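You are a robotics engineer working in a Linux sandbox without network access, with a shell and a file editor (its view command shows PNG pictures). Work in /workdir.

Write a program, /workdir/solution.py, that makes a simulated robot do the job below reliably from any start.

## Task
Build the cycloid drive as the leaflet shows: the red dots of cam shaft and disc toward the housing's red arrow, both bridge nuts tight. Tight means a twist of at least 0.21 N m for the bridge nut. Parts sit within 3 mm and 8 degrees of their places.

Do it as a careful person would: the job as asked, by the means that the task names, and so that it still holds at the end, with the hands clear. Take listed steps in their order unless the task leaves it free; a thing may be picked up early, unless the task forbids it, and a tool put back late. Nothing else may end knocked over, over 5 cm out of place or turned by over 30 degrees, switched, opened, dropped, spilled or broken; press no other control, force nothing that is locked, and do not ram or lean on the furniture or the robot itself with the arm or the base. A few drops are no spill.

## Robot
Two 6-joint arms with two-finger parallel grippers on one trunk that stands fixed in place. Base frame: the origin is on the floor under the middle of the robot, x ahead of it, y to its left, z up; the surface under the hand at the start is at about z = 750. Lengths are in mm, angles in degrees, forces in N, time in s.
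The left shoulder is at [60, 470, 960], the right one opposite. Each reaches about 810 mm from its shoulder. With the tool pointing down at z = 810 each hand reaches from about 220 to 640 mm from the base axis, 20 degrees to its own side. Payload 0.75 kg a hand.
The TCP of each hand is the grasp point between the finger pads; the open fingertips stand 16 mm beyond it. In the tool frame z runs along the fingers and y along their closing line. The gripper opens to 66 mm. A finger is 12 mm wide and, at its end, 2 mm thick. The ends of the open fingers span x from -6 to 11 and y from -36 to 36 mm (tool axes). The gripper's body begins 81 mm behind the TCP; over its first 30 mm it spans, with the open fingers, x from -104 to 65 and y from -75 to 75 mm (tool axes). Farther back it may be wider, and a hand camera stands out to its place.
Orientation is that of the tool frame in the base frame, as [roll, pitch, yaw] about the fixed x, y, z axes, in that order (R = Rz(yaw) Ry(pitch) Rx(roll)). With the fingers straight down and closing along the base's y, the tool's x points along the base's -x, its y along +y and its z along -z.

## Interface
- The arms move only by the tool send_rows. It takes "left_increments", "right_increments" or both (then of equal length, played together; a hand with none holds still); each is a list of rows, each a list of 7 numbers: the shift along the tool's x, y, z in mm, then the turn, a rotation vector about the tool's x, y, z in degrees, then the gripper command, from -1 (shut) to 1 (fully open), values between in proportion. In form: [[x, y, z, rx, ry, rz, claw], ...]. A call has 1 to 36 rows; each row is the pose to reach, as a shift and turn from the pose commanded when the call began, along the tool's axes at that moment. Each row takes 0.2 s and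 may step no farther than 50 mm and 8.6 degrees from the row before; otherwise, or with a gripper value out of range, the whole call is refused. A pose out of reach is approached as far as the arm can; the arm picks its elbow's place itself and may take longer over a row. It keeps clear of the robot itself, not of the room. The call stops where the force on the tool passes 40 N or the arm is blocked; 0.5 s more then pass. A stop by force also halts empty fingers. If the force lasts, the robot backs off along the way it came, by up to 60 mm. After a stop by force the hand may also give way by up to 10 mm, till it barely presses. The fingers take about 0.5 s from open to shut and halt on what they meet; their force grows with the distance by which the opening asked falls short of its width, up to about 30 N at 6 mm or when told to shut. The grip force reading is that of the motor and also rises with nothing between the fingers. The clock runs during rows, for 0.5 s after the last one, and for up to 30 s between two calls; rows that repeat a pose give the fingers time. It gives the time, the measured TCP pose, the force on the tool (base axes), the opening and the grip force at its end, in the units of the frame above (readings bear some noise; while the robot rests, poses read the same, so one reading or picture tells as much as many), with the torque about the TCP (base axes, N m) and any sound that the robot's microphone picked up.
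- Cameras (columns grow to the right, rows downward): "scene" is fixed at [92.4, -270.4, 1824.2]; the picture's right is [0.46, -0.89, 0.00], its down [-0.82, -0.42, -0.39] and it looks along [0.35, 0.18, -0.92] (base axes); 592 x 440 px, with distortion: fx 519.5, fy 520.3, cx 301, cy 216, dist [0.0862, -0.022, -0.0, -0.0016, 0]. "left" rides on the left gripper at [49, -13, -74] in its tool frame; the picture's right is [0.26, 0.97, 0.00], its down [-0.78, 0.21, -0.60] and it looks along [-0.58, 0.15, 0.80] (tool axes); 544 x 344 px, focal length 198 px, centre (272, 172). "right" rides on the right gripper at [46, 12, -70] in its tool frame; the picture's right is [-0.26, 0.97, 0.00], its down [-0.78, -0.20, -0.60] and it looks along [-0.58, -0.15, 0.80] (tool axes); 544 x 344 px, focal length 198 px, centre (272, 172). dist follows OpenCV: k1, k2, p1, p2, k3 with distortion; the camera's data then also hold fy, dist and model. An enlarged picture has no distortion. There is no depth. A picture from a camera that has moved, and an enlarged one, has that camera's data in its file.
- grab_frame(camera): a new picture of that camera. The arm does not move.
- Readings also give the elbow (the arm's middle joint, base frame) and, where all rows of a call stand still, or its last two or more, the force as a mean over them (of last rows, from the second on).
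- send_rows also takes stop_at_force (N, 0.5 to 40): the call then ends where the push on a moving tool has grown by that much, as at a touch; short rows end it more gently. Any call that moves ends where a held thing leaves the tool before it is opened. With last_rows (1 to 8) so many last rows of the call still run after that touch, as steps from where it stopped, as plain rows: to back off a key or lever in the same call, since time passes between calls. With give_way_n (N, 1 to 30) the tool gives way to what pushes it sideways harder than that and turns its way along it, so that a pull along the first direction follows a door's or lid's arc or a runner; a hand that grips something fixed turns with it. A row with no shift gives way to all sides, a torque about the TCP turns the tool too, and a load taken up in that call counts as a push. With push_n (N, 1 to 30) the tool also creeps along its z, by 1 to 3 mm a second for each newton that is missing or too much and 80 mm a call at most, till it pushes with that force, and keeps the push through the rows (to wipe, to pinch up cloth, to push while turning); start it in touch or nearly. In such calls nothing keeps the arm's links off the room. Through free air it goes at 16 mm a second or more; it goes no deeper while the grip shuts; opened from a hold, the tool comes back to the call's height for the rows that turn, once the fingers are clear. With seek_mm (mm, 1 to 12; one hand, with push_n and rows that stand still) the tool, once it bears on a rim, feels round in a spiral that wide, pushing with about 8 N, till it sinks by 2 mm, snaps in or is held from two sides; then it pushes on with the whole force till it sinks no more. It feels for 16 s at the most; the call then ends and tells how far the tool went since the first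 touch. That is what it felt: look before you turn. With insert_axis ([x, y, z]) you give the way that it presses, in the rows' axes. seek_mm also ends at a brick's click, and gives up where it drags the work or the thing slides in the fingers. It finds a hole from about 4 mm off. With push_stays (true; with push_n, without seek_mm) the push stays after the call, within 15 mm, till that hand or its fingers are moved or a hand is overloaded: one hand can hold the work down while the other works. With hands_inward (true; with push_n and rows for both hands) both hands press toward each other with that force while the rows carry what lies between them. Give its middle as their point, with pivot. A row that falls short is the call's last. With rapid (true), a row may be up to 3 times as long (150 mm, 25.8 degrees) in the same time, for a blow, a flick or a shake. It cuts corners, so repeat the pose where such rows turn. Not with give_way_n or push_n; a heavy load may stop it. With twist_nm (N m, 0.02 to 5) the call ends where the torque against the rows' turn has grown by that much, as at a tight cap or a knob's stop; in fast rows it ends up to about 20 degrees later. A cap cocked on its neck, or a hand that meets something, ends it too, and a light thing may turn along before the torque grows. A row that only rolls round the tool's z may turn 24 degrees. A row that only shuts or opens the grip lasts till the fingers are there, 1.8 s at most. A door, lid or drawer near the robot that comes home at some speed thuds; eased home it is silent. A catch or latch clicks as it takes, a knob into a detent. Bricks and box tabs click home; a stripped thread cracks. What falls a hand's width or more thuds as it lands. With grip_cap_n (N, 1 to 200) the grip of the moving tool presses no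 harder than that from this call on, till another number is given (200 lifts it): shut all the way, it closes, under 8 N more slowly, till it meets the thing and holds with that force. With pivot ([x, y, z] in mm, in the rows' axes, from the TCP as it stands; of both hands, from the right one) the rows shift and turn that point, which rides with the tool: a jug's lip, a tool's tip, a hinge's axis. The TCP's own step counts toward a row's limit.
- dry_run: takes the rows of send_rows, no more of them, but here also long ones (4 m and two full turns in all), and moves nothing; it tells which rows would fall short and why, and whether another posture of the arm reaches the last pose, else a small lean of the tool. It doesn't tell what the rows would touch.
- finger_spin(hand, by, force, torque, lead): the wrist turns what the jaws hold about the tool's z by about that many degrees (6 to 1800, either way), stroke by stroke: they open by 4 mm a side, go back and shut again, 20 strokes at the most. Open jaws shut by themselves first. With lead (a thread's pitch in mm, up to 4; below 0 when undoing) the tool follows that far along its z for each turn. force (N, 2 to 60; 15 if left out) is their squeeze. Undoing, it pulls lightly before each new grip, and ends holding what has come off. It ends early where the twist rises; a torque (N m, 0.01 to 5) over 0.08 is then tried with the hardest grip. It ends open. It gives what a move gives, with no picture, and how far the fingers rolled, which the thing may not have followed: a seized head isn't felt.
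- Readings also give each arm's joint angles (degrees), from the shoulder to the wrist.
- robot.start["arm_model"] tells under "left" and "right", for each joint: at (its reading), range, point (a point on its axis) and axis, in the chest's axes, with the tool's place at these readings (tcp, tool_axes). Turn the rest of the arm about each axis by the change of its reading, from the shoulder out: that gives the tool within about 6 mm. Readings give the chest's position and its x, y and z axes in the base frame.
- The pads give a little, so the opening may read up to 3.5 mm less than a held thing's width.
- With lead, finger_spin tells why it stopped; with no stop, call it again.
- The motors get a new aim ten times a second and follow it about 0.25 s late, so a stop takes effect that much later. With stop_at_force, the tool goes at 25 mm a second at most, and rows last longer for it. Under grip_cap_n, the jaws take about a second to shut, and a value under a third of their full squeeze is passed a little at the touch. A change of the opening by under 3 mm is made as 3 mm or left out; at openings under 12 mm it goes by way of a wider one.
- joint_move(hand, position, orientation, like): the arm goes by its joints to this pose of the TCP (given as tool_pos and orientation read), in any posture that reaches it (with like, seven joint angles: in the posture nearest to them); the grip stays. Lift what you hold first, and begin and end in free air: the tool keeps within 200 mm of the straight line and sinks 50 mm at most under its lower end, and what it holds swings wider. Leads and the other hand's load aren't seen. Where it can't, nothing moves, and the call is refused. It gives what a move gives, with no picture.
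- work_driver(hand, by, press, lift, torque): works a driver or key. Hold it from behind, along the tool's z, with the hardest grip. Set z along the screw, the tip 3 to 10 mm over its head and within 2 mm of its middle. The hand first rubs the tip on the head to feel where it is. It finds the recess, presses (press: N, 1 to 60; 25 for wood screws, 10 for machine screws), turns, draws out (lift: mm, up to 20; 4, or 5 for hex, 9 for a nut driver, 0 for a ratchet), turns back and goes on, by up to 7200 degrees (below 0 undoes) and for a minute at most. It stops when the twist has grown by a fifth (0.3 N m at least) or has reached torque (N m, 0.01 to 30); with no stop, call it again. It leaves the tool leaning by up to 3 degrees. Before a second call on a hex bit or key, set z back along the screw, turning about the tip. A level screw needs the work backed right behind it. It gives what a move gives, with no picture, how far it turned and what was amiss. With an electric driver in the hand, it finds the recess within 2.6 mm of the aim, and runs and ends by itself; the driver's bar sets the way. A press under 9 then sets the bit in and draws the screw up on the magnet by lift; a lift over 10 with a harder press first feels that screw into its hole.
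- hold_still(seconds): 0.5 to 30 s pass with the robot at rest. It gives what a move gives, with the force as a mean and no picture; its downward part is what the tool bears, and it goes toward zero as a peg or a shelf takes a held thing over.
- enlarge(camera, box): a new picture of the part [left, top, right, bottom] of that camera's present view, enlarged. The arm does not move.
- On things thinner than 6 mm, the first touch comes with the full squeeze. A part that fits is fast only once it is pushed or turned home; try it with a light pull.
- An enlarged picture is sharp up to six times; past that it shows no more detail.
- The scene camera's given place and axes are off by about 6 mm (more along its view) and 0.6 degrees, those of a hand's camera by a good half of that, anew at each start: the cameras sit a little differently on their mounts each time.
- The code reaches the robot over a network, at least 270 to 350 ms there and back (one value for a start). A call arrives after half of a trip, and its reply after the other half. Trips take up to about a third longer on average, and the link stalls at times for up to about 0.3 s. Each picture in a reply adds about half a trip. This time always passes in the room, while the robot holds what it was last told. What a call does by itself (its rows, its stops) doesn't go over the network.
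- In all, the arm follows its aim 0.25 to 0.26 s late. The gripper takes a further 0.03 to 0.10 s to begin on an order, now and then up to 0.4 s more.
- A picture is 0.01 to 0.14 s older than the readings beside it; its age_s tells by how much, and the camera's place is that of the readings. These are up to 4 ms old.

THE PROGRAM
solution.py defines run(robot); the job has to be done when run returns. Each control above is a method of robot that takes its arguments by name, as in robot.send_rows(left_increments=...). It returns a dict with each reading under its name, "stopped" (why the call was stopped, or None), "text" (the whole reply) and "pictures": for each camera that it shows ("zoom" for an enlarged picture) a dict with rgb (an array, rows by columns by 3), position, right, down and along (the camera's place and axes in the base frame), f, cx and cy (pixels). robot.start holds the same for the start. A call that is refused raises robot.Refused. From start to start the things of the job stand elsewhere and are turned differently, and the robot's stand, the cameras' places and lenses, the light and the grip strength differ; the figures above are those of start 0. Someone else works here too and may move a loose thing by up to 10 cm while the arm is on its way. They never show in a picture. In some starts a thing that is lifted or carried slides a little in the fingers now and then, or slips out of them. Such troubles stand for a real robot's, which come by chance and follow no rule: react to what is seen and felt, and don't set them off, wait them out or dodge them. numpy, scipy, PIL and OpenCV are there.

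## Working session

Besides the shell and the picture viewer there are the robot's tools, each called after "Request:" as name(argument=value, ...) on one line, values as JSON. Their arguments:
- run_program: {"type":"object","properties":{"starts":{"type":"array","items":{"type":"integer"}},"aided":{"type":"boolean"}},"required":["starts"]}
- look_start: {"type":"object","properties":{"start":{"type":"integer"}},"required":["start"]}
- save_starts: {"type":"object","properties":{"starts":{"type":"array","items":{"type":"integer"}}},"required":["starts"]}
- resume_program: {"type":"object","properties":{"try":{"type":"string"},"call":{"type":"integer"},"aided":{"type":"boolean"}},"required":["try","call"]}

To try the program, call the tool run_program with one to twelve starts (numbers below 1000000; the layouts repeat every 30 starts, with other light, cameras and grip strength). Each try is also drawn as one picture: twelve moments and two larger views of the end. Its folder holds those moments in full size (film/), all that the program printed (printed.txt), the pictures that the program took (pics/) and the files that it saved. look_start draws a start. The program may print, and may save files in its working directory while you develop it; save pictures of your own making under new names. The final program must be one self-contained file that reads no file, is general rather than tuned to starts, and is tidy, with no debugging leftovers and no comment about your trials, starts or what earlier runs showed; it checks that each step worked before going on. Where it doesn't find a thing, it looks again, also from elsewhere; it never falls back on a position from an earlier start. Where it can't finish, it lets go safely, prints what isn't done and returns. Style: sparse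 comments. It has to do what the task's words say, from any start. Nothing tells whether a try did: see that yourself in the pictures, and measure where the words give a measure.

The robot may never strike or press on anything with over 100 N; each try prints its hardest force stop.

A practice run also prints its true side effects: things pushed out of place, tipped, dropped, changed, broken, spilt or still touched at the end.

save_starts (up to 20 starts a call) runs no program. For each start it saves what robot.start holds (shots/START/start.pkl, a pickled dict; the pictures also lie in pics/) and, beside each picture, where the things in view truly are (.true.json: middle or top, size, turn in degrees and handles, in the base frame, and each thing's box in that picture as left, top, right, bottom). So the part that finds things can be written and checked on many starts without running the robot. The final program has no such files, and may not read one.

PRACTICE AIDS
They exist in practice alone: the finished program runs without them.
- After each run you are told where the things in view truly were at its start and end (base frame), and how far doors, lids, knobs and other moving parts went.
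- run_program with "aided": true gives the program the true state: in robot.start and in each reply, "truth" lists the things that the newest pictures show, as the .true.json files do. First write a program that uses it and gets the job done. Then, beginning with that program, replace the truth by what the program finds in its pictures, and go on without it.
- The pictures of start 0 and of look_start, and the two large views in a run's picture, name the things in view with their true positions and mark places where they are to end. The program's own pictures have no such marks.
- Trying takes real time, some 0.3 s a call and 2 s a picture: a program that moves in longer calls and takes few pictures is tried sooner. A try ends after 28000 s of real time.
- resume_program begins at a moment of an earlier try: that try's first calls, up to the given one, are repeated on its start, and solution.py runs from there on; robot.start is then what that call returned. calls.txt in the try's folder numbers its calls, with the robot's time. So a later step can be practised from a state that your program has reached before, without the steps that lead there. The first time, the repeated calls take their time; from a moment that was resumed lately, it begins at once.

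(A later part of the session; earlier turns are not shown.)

View /workdir/v/a.png

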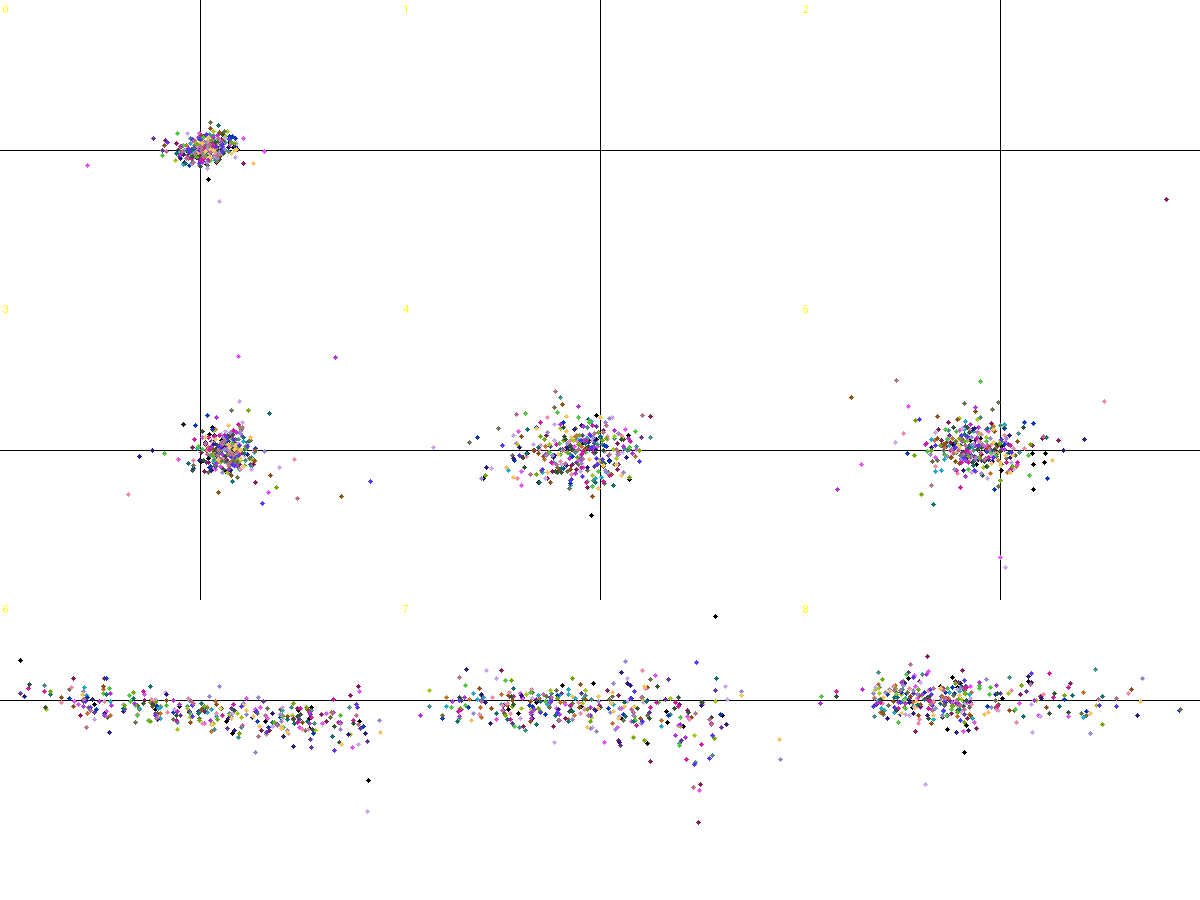

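```bash
cd /workdir && ls && wc -l src/* && cat src/10_geometry.py src/20_parts.py
```

```text
__pycache__
an1.py
an2.py
an3.py
build.py
cal.pkl
cal8.pkl
dev.py
f1.py
f2.pkl
f2.py
kin.py
lib.py
m1.py
m2.py
m3.py
m4.py
metro.py
montage.py
pics
runs
sh1.py
shots
solution.py
src
start0
t1.py
top.py
top.txt
v
  187 src/10_geometry.py
  174 src/20_parts.py
  196 src/30_view.py
  194 src/40_arm.py
  111 src/50_room.py
  862 total
"""Assembles the cycloid drive with two soft arms and their hand cameras.

Lengths are in mm, angles in radians. A pose is a 4 x 4 matrix. A part's frame has its origin in
the middle of its foot, z up its axis and x toward its red mark.
"""
import copy
import functools
import itertools

import cv2
import numpy as np
from scipy.optimize import least_squares
from scipy.spatial import ConvexHull
from scipy.spatial.transform import Rotation

DEG = np.pi / 180
X, Y, Z = np.eye(3)


# ---------------------------------------------------------------- geometry

def unit(v):
    return v / (np.linalg.norm(v, axis=-1, keepdims=True) + 1e-12)


def norm(v):
    return float(np.linalg.norm(v))


def wrap(angle, period=2 * np.pi):
    return (angle + period / 2) % period - period / 2


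def heading(v):
    return float(np.arctan2(v[1], v[0]))


def polar(radius, angle, z=0.0):
    return np.stack(np.broadcast_arrays(radius * np.cos(angle), radius * np.sin(angle), z), -1)


def shift(v):
    pose = np.eye(4)
    pose[:3, 3] = v
    return pose


def turn(vector):
    pose = np.eye(4)
    pose[:3, :3] = cv2.Rodrigues(np.asarray(vector, float))[0]
    return pose


def turn_of(pose):
    return Rotation.from_matrix(pose[:3, :3]).as_rotvec()


def inverse(pose):
    out = np.eye(4)
    out[:3, :3] = pose[:3, :3].T
    out[:3, 3] = -pose[:3, :3].T @ pose[:3, 3]
    return out


def carry(pose, points):
    return np.asarray(points, float) @ pose[:3, :3].T + pose[:3, 3]


def nudge(pose, step):
    """Shifts by step[:3] and turns by step[3:] about the pose's origin, along the outer axes."""
    out = turn(step[3:]) @ pose
    out[:3, 3] = pose[:3, 3] + step[:3]
    return out


def gap(pose, other):
    """The nudge that takes pose to other."""
    return np.r_[other[:3, 3] - pose[:3, 3], turn_of(other @ inverse(pose))]


def lean(pose):
    return float(np.arccos(np.clip(pose[2, 2], -1, 1)))


def yaw_of(pose):
    return float(np.arctan2(pose[1, 0] - pose[0, 1], pose[0, 0] + pose[1, 1]))


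def standing(position, yaw=0.0):
    return shift(position) @ turn(Z * yaw)


class Solid:
    """A convex body, as the planes that bound it."""

    def __init__(self, corners):
        self.corners = np.asarray(corners, float)
        self.planes = np.unique(ConvexHull(self.corners).equations.round(5), axis=0)
        self.middle = (self.corners.min(0) + self.corners.max(0)) / 2
        self.radius = np.linalg.norm(self.corners - self.middle, axis=1).max()

    def distance(self, points):
        return (points @ self.planes[:, :3].T + self.planes[:, 3]).max(-1)

    def hides(self, points, eye, margin):
        ray = eye - points
        along = np.clip(((self.middle - points) * ray).sum(1) / (ray * ray).sum(1), 0, 1)
        off = np.linalg.norm(points + along[:, None] * ray - self.middle, axis=1)
        near = off < self.radius + abs(margin)
        if near.any():
            start = points[near] @ self.planes[:, :3].T + self.planes[:, 3] - margin
            slope = ray[near] @ self.planes[:, :3].T
            slope[np.abs(slope) < 1e-9] = 1e-9
            cut = -start / slope
            enter = np.where(slope < 0, cut, 0).max(1)
            leave = np.where(slope > 0, cut, 1).min(1)
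            near[near] = np.maximum(enter, 0) < np.minimum(leave, 1)
        return near


def block(low, high):
    return Solid(list(itertools.product(*zip(low, high))))


class Shape:
    """The edges that a thing shows and the solids that it is made of."""

    def __init__(self, step=1.5):
        self.step = step
        self.points = np.zeros((0, 3))
        self.tangents = np.zeros((0, 3))
        self.rods = []
        self.solids = []

    def edge(self, points, tangents):
        self.points = np.r_[self.points, points]
        self.tangents = np.r_[self.tangents, np.broadcast_to(unit(tangents), points.shape)]
        return self

    def spread(self, length):
        count = max(2, int(length / self.step + 0.37))
        return (np.arange(count) + 0.5) / count

    def line(self, a, b):
        a, b = np.asarray(a, float), np.asarray(b, float)
        return self.edge(a + self.spread(norm(b - a))[:, None] * (b - a), b - a)

    def polygon(self, corners):
        for a, b in zip(corners, np.roll(corners, -1, 0)):
            self.line(a, b)
        return self

    def circle(self, radius, z, at=(0, 0)):
        angle = self.spread(2 * np.pi * radius) * 2 * np.pi
        return self.edge(polar(radius, angle, z) + [at[0], at[1], 0], polar(1, angle + np.pi / 2))

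    def rod(self, radius, low, high, at=(0, 0), chamfers=(0, 0), rims=(True, True)):
        rings = []
        for z, way, chamfer, rim in zip((low, high), (1, -1), chamfers, rims):
            for r, h in sorted({(radius - chamfer, z), (radius, z + way * chamfer)}):
                rings.append(polar(r, np.arange(24) * np.pi / 12, h) + [at[0], at[1], 0])
                if rim:
                    self.circle(r, h, at)
        self.rods.append((radius, low + chamfers[0], high - chamfers[1], np.array([at[0], at[1], 0.0])))
        self.solids.append(Solid(np.concatenate(rings)))
        return self

    def slab(self, x, y, low, high):
        self.solids.append(block((-x, -y, low), (x, y, high)))
        return self.polygon(np.array([(x, y, high), (-x, y, high), (-x, -y, high), (x, -y, high)]))

    def hides(self, points, eye, margin):
        hidden = np.zeros(len(points), bool)
        for solid in self.solids:
            hidden |= solid.hides(points, eye, margin)
        return hidden

    def outline(self, eye):
        points, tangents = [self.points], [self.tangents]
        for radius, low, high, at in self.rods:
            way = eye - at
            half = np.arccos(min(1.0, radius / (np.hypot(way[0], way[1]) + 1e-9)))
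            z = low + self.spread(high - low) * (high - low)
            for side in (half, -half):
                points.append(polar(radius, heading(way) + side, z) + at)
                tangents.append(np.tile(Z, (len(z), 1)))
        return np.concatenate(points), np.concatenate(tangents)


# ---------------------------------------------------------------- parts

TABLE = 750.0
MAT_SIDE, MAT_HEIGHT = 240.0, 8.0
PLATE = 25.8
RING = polar(45.0, np.arange(9) * 40 * DEG)
POSTS = np.array([(0, 68.0, 0), (0, -68.0, 0)])
ECCENTRIC = 3.0


class Kind:
    """What all parts of one sort share.

    period: the turn about z after which it looks the same, 0 for any.
    grip: the width between the fingers and the heights at which they may take it.
    marks: points that are red.
    """

    def __init__(self, name, shape, period=0.0, grip=None, marks=(), stain=None, rolls=0.0,
                 reversible=False):
        self.name, self.shape, self.period, self.grip = name, shape, period, grip
        self.marks = np.array(marks, float).reshape(-1, 3)
        self.stain, self.rolls, self.reversible = stain, rolls, reversible
        self.corners = np.concatenate([solid.corners for solid in shape.solids])
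        self.height = self.corners[:, 2].max()
        self.radius = np.linalg.norm(self.corners[:, :2], axis=1).max()
        self.middle = Z * self.height / 2
        self.span = 2 * np.linalg.norm(self.corners - self.middle, axis=1).max()


def housing_shape():
    shape = Shape(2.0).slab(64, 82, 12, PLATE)
    shape.solids.append(block((-66, -85, 0), (66, 85, 12)))
    shape.circle(5.17, PLATE)
    for hole in RING:
        shape.circle(6.17, PLATE, hole)
    for post in POSTS:
        shape.rod(7.5, PLATE, PLATE + 26.3, post, rims=(False, True))
        shape.rod(3.0, PLATE + 26.3, PLATE + 45.35, post, chamfers=(0, 1.05), rims=(False, True))
    return shape.polygon(np.array([(53.55, 0, 0), (63, 6, 0), (63, -6, 0)]) + Z * (PLATE + 0.25))


def shaft_shape():
    shape = Shape(1.2).rod(5, 0, 8.9, chamfers=(1.2, 0), rims=(True, False))
    shape.rod(9, 8.9, 28.7, (ECCENTRIC, 0), chamfers=(0, 1.15))
    return shape.rod(5, 28.7, 55.6, chamfers=(0, 1.2), rims=(False, True)).circle(2.3, 28.8, (7.95, 0))


def disc_shape():
    t = np.arange(150) * 2 * np.pi / 150
    tangent = unit(polar(45, t + np.pi / 2) - polar(9 * ECCENTRIC, 9 * t + np.pi / 2))
    profile = polar(45, t) - polar(ECCENTRIC, 9 * t) - 6.65 * np.cross(tangent, Z)
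    shape = Shape(2.0).edge(profile + Z * 8.1, tangent).rod(19.4, 8.1, 20, rims=(False, True))
    shape.solids.append(Solid([p + Z * z for p in profile[::3] for z in (0, 8.1)]))
    for hole in polar(29.1, (22.5 + 90 * np.arange(4)) * DEG):
        shape.circle(6.65, 8.1, hole)
    return shape.circle(15.4, 20).circle(3.35, 8.2, (29.5, -2.65)).circle(5.25, 8.2, (29.5, -2.65))


def flange_shape():
    shape = Shape(2.0).rod(36, 17.3, 22.3).rod(14, 22.3, 42.5, rims=(False, True)).circle(5.43, 42.5)
    shape.solids += flange_pins().solids
    return shape


def flange_pins():
    shape = Shape(0.7)
    for pin in polar(29.1, (22.5 + 90 * np.arange(4)) * DEG):
        shape.rod(3.0, 0, 17.3, pin, chamfers=(0.8, 0), rims=(False, False))
    return shape


def bridge_shape():
    shape = Shape(2.0).slab(22.6, 80, 0, 10).circle(14.7, 10)
    for post in POSTS:
        shape.circle(3.6, 10, post)
    return shape


def nut_shape():
    shape = Shape(1.5).rod(15.05, 4.7, 15).circle(3.05, 15)
    shape.solids += Shape().rod(7.5, 0, 4.7).solids
    return shape


def mat_shape():
    return Shape(6.0).slab(MAT_SIDE / 2, MAT_SIDE / 2, 0, MAT_HEIGHT)


HOUSING = Kind("housing", housing_shape(), 2 * np.pi, marks=[(60, 0, PLATE + 0.3)])
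MAT = Kind("mat", mat_shape(), np.pi / 2)
PIN = Kind("ring pin", Shape(1.2).rod(6, 0, 26, chamfers=(1.2, 1.2)), grip=(12, (18.5,)), rolls=6,
           reversible=True)
SHAFT = Kind("cam shaft", shaft_shape(), 2 * np.pi, (10, (46,)), [(7.95, 0, 28.9), (2, 0, 55.8)], "dark", 9)
BUSH = Kind("bush", Shape(1.5).rod(15, 0, 19.2).circle(9.45, 19.2).circle(9.45, 0), grip=(30, (13,)),
            stain="warm", rolls=15, reversible=True)
DISC = Kind("lobed disc", disc_shape(), 2 * np.pi, (38.8, (16.5,)), [(29.5, -2.65, 8.3)], "warm")
FLANGE = Kind("output flange", flange_shape(), grip=(28, (34,)))
BRIDGE = Kind("bridge plate", bridge_shape(), np.pi, (45.2, (7,)), stain="blue")
NUT = Kind("bridge nut", nut_shape(), grip=(30.5, (11,)), stain="warm")


class Thing:
    """A part, with its pose and the covariance of a nudge from that pose."""

    def __init__(self, kind, pose, place=3.0, angle=3 * DEG):
        self.kind, self.shape, self.pose = kind, kind.shape, pose
        self.doubt(place, angle)

    def doubt(self, place, angle):
        self.spread = np.diag(np.r_[np.ones(3) * place, np.ones(3) * angle] ** 2)

    @property
    def middle(self):
        return carry(self.pose, self.kind.middle)

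    @property
    def body(self):
        return self.shape, self.pose


# ---------------------------------------------------------------- the hand

TIP = 16.0
PAD_X = 3.3
FINGER_SECTIONS = [(TIP, -1.7, 8.3, 0.0, 1.7), (-15, -12.3, 14.8, 3.15, 14.9), (-33, -18, 27, 5, 24),
                   (-50, -18, 30, 5, 26), (-81, -18, 20, 5, 26)]


def finger_corners(section, side, opening):
    z, back, front, inner, outer = section
    return np.array([(x, side * (opening / 2 + y), z)
                     for x, y in ((back, inner), (front, inner), (front, outer), (back, outer))])


def finger_solids(opening):
    shape = Shape()
    for side in (1, -1):
        rings = [finger_corners(section, side, opening) for section in FINGER_SECTIONS]
        shape.solids += [Solid(np.concatenate(part)) for part in (rings[:2], rings[1:3], rings[2:])]
    return shape


def finger_edges(opening):
    shape = Shape(1.0)
    for side in (1, -1):
        tip, root = (finger_corners(section, side, opening) for section in FINGER_SECTIONS[:2])
        shape.line(tip[0], tip[1]).line(tip[0], root[0]).line(tip[2], root[2])
    return shape


def finger_points(opening):
    points = []
    for side in (1, -1):
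        rings = np.array([finger_corners(section, side, opening) for section in FINGER_SECTIONS])
        rings = np.concatenate([rings, (rings + np.roll(rings, 1, 1)) / 2], 1)
        for low, high, count in zip(rings, rings[1:], (6, 2, 2, 2)):
            points += [low + (high - low) * k / count for k in range(count)]
    return np.concatenate(points)


def lattice(xs, ys, zs):
    return np.array(list(itertools.product(xs, ys, zs)), float)


BODY_POINTS = np.concatenate([
    lattice((-25, 25), np.linspace(-75, 75, 7), (-81, -110)),
    lattice((40, 68), (-28, 0, 28), (-68, -95)),
    lattice((-104, -80, -55), (-32, 0, 32), (-85,)),
    lattice((-120,), (-32, 0, 32), (-105, -130, -155)),
    lattice((-35, 35), (-35, 35), (-140, -170, -200, -230)),
])
```

```bash
cd /workdir && cat src/30_view.py src/40_arm.py
```

```text
# ---------------------------------------------------------------- pictures

def sample(image, uv):
    uv = np.ascontiguousarray(uv, np.float32)
    flat = uv.reshape(-1, 2)
    padded = np.zeros(((len(flat) // 256 + 1) * 256, 2), np.float32)
    padded[:len(flat)] = flat
    out = cv2.remap(image, padded.reshape(-1, 256, 2), None, cv2.INTER_LINEAR)
    return out.reshape((len(padded),) + image.shape[2:])[:len(flat)].reshape(uv.shape[:-1] + image.shape[2:])


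def edge_field(image):
    """Squared gradient of a colour picture: its size, and its direction as a doubled angle."""
    smooth = cv2.GaussianBlur(image, (0, 0), 1.0)
    gx = cv2.Scharr(smooth, cv2.CV_32F, 1, 0, scale=1 / 32)
    gy = cv2.Scharr(smooth, cv2.CV_32F, 0, 1, scale=1 / 32)
    ones = np.ones((1, 3), np.float32)
    xx, yy, xy = (cv2.transform(a * b, ones) for a, b in ((gx, gx), (gy, gy), (gx, gy)))
    return cv2.merge([xx + yy, xx - yy, 2 * xy])


def doubled(normals):
    return np.stack([normals[..., 0] ** 2 - normals[..., 1] ** 2, 2 * normals[..., 0] * normals[..., 1]], -1)


class View:
    """A picture, the camera's pose, and the bodies before the lens in the camera's frame."""

    def __init__(self, rgb, focal, centre, pose, screens=(), joints=None):
        self.rgb, self.focal, self.centre = rgb, focal, np.asarray(centre, float)
        self.pose, self.screens, self.joints = pose, list(screens), joints
        self.size = np.array(rgb.shape[1::-1])
        self.reduced = {}

    def field(self):
        return edge_field(np.sqrt(self.rgb.astype(np.float32) + 4))

    def grain(self):
        return float(np.median(self.field[::3, ::3, 0])) + 2e-4

    def flow(self):
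        return self.field[..., 1:] / (self.field[..., :1] + 6 * self.grain)

    @property
    def eye(self):
        return self.pose[:3, 3]

    def seen_from(self, pose):
        other = copy.copy(self)
        other.pose = pose
        return other

    def coarse(self, point, scale):
        """The same view with about so many pixels to a mm at that point."""
        steps = max(0, round(2 * np.log2(self.scale(point) / scale)))
        if steps == 0:
            return self
        if steps not in self.reduced:
            k = 2 ** (-steps / 2)
            rgb = cv2.resize(self.rgb.astype(np.float32), None, fx=k, fy=k, interpolation=cv2.INTER_AREA)
            self.reduced[steps] = View(rgb, self.focal * k, (self.centre + 0.5) * k - 0.5, self.pose)
        small = self.reduced[steps]
        small.pose, small.screens = self.pose, self.screens
        return small

    def local(self, points):
        return (points - self.eye) @ self.pose[:3, :3]

    def project(self, points):
        local = self.local(points)
        return self.focal * local[..., :2] / np.maximum(local[..., 2:], 1) + self.centre

    def rays(self, uv):
        flat = (np.asarray(uv, float) - self.centre) / self.focal
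        return np.concatenate([flat, np.ones(flat.shape[:-1] + (1,))], -1) @ self.pose[:3, :3].T

    def on_level(self, uv, z):
        rays = self.rays(uv)
        return self.eye + rays * ((z - self.eye[2]) / np.minimum(rays[..., 2:], -1e-3))

    def scale(self, point):
        return self.focal / max(self.local(point)[2], 1)

    def shows(self, points, others=(), border=3):
        uv = self.project(points)
        seen = ((uv > border) & (uv < self.size - 1 - border)).all(1) & (self.local(points)[:, 2] > 20)
        bodies = [(shape, self.pose @ pose, 0.8) for shape, pose in self.screens]
        for shape, pose, margin in bodies + [(shape, pose, 0.3) for shape, pose in others]:
            if seen.any():
                back = inverse(pose)
                seen[seen] = ~shape.hides(carry(back, points[seen]), carry(back, self.eye), margin)
        return seen

    def contour(self, shape, pose, others=()):
        """The edge points that can be seen, their normals in the picture, and their share of all."""
        eye = carry(inverse(pose), self.eye)
        points, tangents = shape.outline(eye)
        front = ~shape.hides(points, eye, -0.15)
        points, tangents = carry(pose, points[front]), tangents[front] @ pose[:3, :3].T
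        seen = self.shows(points, others)
        points, tangents = points[seen], tangents[seen]
        along = self.project(points + 0.1 * tangents) - self.project(points)
        return points, unit(along[:, ::-1] * [1, -1]), float(seen.mean())

    def scan(self, points, normals, offsets):
        """How well the picture's edges agree with a contour, for each of these shifts of it."""
        local = self.local(points).astype(np.float32)
        moves = (offsets @ self.pose[:3, :3]).astype(np.float32)
        x, y, z = (moves[:, k, None] + local[:, k] for k in range(3))
        zoom = np.float32(self.focal) / np.maximum(z, 1)
        u, v = x * zoom + np.float32(self.centre[0]), y * zoom + np.float32(self.centre[1])
        flow = cv2.remap(self.flow, u, v, cv2.INTER_LINEAR)
        return flow.reshape(len(moves), -1) @ doubled(normals).astype(np.float32).ravel() / len(points)

    def edges(self, uv, normals, span):
        """How far along each normal the picture has an edge, and how clear that edge is."""
        steps = np.arange(-np.ceil(span) - 1, np.ceil(span) + 1.1, 0.5)
        field = sample(self.field, uv[:, None] + steps[:, None] * normals[:, None])
        across = (field[..., 1:] * doubled(normals)[:, None]).sum(-1)
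        size = np.sqrt(np.maximum(field[..., 0] + across, 0) / 2)
        clear = np.maximum(across, 0) / (field[..., 0] + 12 * self.grain)
        peak = (size[:, 2:-2] >= size[:, 1:-3]) & (size[:, 2:-2] >= size[:, 3:-1])
        merit = peak * clear[:, 2:-2] * size[:, 2:-2] ** 0.4 * np.exp(-0.7 * (steps[2:-2] / span) ** 2)
        row, best = np.arange(len(uv)), merit.argmax(1) + 2
        before, at, after = size[row, best - 2], size[row, best], size[row, best + 2]
        fine = np.clip(0.5 * (before - after) / np.minimum(before - 2 * at + after, -1e-9), -0.7, 0.7)
        return steps[best] + fine, clear[row, best] * (merit.max(1) > 0)

    def slopes(self, points, normals, origin):
        """How each edge point moves along its normal with a nudge about origin."""
        local = self.local(points)
        inner = np.c_[normals, -(normals * local[:, :2]).sum(1) / local[:, 2]] * self.focal / local[:, 2:]
        outer = inner @ self.pose[:3, :3].T
        return np.c_[outer, np.cross(points - origin, outer)]

    def redness(self, points, others=()):
        """For the points in sight, whether each is red."""
        r, g, b = sample(self.rgb.astype(np.float32), self.project(points[self.shows(points, others)])).T
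        return (r > 1.6 * g + 5) & (g < 1.35 * b + 10)


# ---------------------------------------------------------------- fitting shapes to pictures

class Fit:
    """A shape's pose in one view, how firmly the view fixes it, and how well the edges agree."""

    def __init__(self, view, shape, pose, prior, firmness, others=(), spans=(1.6, 0.9, 0.5, 0.3)):
        self.view, self.pose, self.score, self.share = view, pose, 0.0, 0.0
        self.firmness, self.pull = np.zeros((6, 6)), np.zeros(6)
        for span in spans:
            points, normals, self.share = view.contour(shape, self.pose, others)
            if len(points) < 12:
                self.score = 0.0
                return
            span = max(2.0, span * view.scale(points.mean(0)))
            offsets, clear = view.edges(view.project(points), normals, span)
            slopes = view.slopes(points, normals, self.pose[:3, 3])
            back, step = firmness @ gap(self.pose, prior), np.zeros(6)
            for soft in (1.0, 0.6, 0.4, 0.3):
                weight = clear / (1 + ((offsets - slopes @ step) / (soft * span)) ** 2)
                self.firmness = slopes.T @ (slopes * weight[:, None])
                step = np.linalg.solve(self.firmness + firmness, slopes.T @ (weight * offsets) + back)
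            misses = offsets - slopes @ step
            self.pull = slopes.T @ (weight * misses)
            self.pose = nudge(self.pose, step)
            self.score = float((np.sqrt(clear) * np.exp(-0.5 * (misses / (0.5 * span)) ** 2)).mean())

    def softened(self, slack):
        """Firmness and pull, given that the camera's own pose is known only so well."""
        ease = np.linalg.inv(np.eye(6) + self.firmness * slack ** 2)
        firmness = ease @ self.firmness
        return (firmness + firmness.T) / 2, ease @ self.pull


def grid(reach, step, axes=(X, Y)):
    line = np.arange(-round(reach / step), round(reach / step) + 1) * step
    a, b = (v.ravel() for v in np.meshgrid(line, line))
    return a[:, None] * axes[0] + b[:, None] * axes[1]


def match(view, shape, poses, offsets, step, others=(), keep=3):
    """The best of these poses, each moved by its best offset."""
    found = []
    for pose in poses:
        small = view.coarse(pose[:3, 3], 1.8 / step)
        points, normals, share = small.contour(shape, pose, others)
        if len(points) >= 12:
            thin = slice(None, None, len(points) // 120 + 1)
            scores = small.scan(points[thin], normals[thin], offsets)
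            found.append((float(scores.max()) * min(1.0, 2 * share), shift(offsets[scores.argmax()]) @ pose))
    return sorted(found, key=lambda item: -item[0])[:keep]


# ---------------------------------------------------------------- the arms

UPPER_ARM, FOREARM, HAND = 305.94, 300.0, 199.8
LOWEST = np.array([-150, -50, 20, -150, 8, -168]) * DEG
HIGHEST = np.array([150, 79, 150, 150, 118, 168]) * DEG
FULL_OPENING = 66.0
SAG = np.array([0, 0.2, 0.15, 0.1, 0.2, 0]) * DEG


def about(axis, angle):
    c, s = np.cos(angle), np.sin(angle)
    i, j = (axis + 1) % 3, (axis + 2) % 3
    out = np.zeros(np.shape(angle) + (3, 3))
    out[..., axis, axis] = 1
    out[..., i, i], out[..., i, j], out[..., j, i], out[..., j, j] = c, -s, s, c
    return out


def compose(rotation, position):
    pose = np.zeros(np.broadcast_shapes(rotation.shape[:-2], np.shape(position)[:-1]) + (4, 4))
    pose[..., :3, :3], pose[..., :3, 3], pose[..., 3, 3] = rotation, position, 1
    return pose


def pointing_down(yaw, tilt):
    """Tool axes that lean toward yaw by tilt, with the camera on the lower side."""
    return about(2, yaw) @ about(1, np.pi - tilt)


class Linkage:
    """The kinematics of one arm."""

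    def __init__(self, shoulder):
        self.shoulder = np.array(shoulder, float)

    def chain(self, joints):
        """The joints' points and axes, and the tool's pose."""
        base = about(2, joints[..., 0])
        upper = base @ about(1, joints[..., 1])
        fore = upper @ about(1, joints[..., 2])
        rolled = fore @ about(2, joints[..., 3])
        tool = rolled @ about(1, joints[..., 4]) @ about(2, joints[..., 5])
        elbow = self.shoulder + UPPER_ARM * upper[..., 2]
        wrist = elbow + FOREARM * fore[..., 2]
        shoulder = np.broadcast_to(self.shoulder, wrist.shape)
        points = np.stack([shoulder, shoulder, elbow, wrist, wrist, wrist], -2)
        axes = np.stack([base[..., 2], base[..., 1], base[..., 1], fore[..., 2], rolled[..., 1], tool[..., 2]], -2)
        return points, axes, compose(tool, wrist + HAND * tool[..., 2])

    def pose(self, joints):
        return self.chain(joints)[2]

    def joints(self, pose):
        wrist = pose[..., :3, 3] - HAND * pose[..., :3, 2] - self.shoulder
        cosine = ((wrist ** 2).sum(-1) - UPPER_ARM ** 2 - FOREARM ** 2) / (2 * UPPER_ARM * FOREARM)
        bend = np.arccos(np.clip(cosine, -1, 1))
        swing = np.arctan2(wrist[..., 1], wrist[..., 0])
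        lift = (np.arctan2(np.hypot(wrist[..., 0], wrist[..., 1]), wrist[..., 2])
                - np.arctan2(FOREARM * np.sin(bend), UPPER_ARM + FOREARM * np.cos(bend)))
        m = np.swapaxes(about(2, swing) @ about(1, lift + bend), -1, -2) @ pose[..., :3, :3]
        return np.stack([swing, lift, bend, np.arctan2(m[..., 1, 2], m[..., 0, 2]),
                         np.arccos(np.clip(m[..., 2, 2], -1, 1)), np.arctan2(m[..., 2, 1], -m[..., 2, 0])], -1)

    def torques(self, joints):
        """What the arm's own weight puts on each joint, in N m."""
        points, axes, tool = self.chain(joints)
        elbow, wrist = points[..., 2, :], points[..., 3, :]
        masses = [(0.79, 0.3 * self.shoulder + 0.7 * elbow, 2), (0.73, (elbow + wrist) / 2, 3),
                  (0.9, wrist + 70 * tool[..., :3, 2] - 8 * tool[..., :3, 0], 6)]
        total = np.zeros(np.shape(joints))
        for mass, at, count in masses:
            lever = at[..., None, :] - points[..., :count, :]
            total[..., :count] += 0.0098 * mass * (axes[..., :count, 1] * lever[..., 0]
                                                   - axes[..., :count, 0] * lever[..., 1])
        return total

    def slopes(self, joints, point):
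        """How a nudge about that point, carried by the tool, follows from the joints."""
        points, axes, _ = self.chain(joints)
        return np.c_[np.cross(axes, point - points), axes].T


def lens_pose(picture):
    axes = np.array([picture[key] for key in ("right", "down", "along")], float).T
    return compose(Rotation.from_matrix(axes).as_matrix(), np.array(picture["position"], float))


class Arm:
    """One arm. Joints are as the motors read them; poses are where the hand truly is."""

    def __init__(self, robot, side):
        self.robot, self.side = robot, side
        self.sign = 1 if side == "left" else -1
        self.linkage = Linkage((60, 470 * self.sign, 960))
        self.read(robot.start)
        self.aim = self.joints.copy()
        self.claw = 1.0
        self.load = None
        wide = robot.start["pictures"][side]
        self.wide = View(np.asarray(wide["rgb"]), wide["f"], (wide["cx"] - 0.5, wide["cy"] - 0.5), np.eye(4))
        self.given_mount = inverse(self.linkage.pose(self.joints)) @ lens_pose(wide)
        self.errors = np.zeros(18)

    def read(self, reply):
        self.reply = reply
        axes = Rotation.from_euler("xyz", reply[self.side + "_orientation"], degrees=True).as_matrix()
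        self.joints = self.linkage.joints(compose(axes, np.array(reply[self.side + "_tool_pos"], float)))
        self.opening = float(reply[self.side + "_opening"])
        return reply

    # errors holds the joints' offsets, their bending under load, and a nudge of the camera's mount

    def true_joints(self, joints, errors=None):
        errors = self.errors if errors is None else errors
        return joints + errors[:6] + errors[6:12] * self.linkage.torques(joints)

    def pose_at(self, joints):
        return self.linkage.pose(self.true_joints(joints))

    def joints_for(self, pose):
        joints = self.linkage.joints(pose)
        return 2 * joints - self.true_joints(joints)

    def leeway(self, joints):
        return np.minimum(joints - LOWEST, HIGHEST - joints).min(-1)

    @property
    def tool(self):
        return self.pose_at(self.joints)

    @property
    def mount(self):
        return nudge(self.given_mount, self.errors[12:])

    def picture(self, points=None):
        """A view of the whole field, or enlarged so that it just holds these points."""
        if points is None:
            shot = self.robot.grab_frame(camera=self.side)["pictures"][self.side]
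        else:
            uv, size = self.wide.seen_from(self.tool @ self.mount).project(points), self.wide.size
            box = size * np.clip(((uv.max(0) - uv.min(0)) / size).max(), 1 / 6, 1)
            corner = np.clip((uv.max(0) + uv.min(0) - box) / 2, 0, size - box)
            box = [int(round(v)) for v in (*corner, *(corner + box))]
            shot = self.robot.enlarge(camera=self.side, box=box)["pictures"]["zoom"]
        self.joints = self.linkage.joints(lens_pose(shot) @ inverse(self.given_mount))
        back = inverse(self.mount)
        return View(np.asarray(shot["rgb"])[..., :3], float(shot["f"]), (shot["cx"] - 0.5, shot["cy"] - 0.5),
                    self.tool @ self.mount, [(finger_solids(self.opening), back)], self.joints)

    def send(self, path, **options):
        """Plays a list of joint aims, one a row."""
        for first in range(0, len(path), 36):
            part = np.array(path[first:first + 36])
            steps = inverse(self.linkage.pose(self.aim)) @ self.linkage.pose(part)
            turns = Rotation.from_matrix(steps[:, :3, :3]).as_rotvec(degrees=True)
            rows = np.c_[steps[:, :3, 3], turns, np.full(len(part), self.claw)].tolist()
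            self.read(self.robot.send_rows(**{self.side + "_increments": rows}, **options))
            self.aim = part[-1]
            if self.reply["stopped"]:
                return False
        return True

    def stride(self, start, end, pace):
        """Joint aims from start to end, in steps no longer than pace mm."""
        poses = self.linkage.pose(start + np.linspace(0, 1, 9)[:, None] * (end - start))
        steps = np.array([gap(a, b) for a, b in zip(poses, poses[1:])])
        rows = 8 * max(np.linalg.norm(steps[:, :3], axis=1).max() / pace,
                       np.linalg.norm(steps[:, 3:], axis=1).max() / (min(8.0, pace / 3) * DEG))
        count = int(rows) + 1
        return list(start + (np.arange(1, count + 1) / count)[:, None] * (end - start))

    def aim_for(self, joints):
        return joints - SAG * self.linkage.torques(joints)

    def go(self, stations, pace=45.0, rest=1):
        path = [self.aim]
        for joints in stations:
            path += self.stride(path[-1], self.aim_for(joints), pace)
        return self.send(path[1:] + path[-1:] * rest)

    def jump(self, joints):
        """Goes there by an order that doesn't build on the last aim."""
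        aim = self.aim_for(joints)
        pose = self.linkage.pose(aim)
        angles = Rotation.from_matrix(pose[:3, :3]).as_euler("xyz", degrees=True)
        self.read(self.robot.joint_move(hand=self.side, position=pose[:3, 3].tolist(), orientation=angles.tolist(),
                                        like=list(self.reply[self.side + "_joint angles"])))
        self.aim = aim

    def open_to(self, opening, rows=2):
        self.claw = float(np.clip(2 * opening / FULL_OPENING - 1, -1, 1))
        self.send([self.aim] * rows)
```

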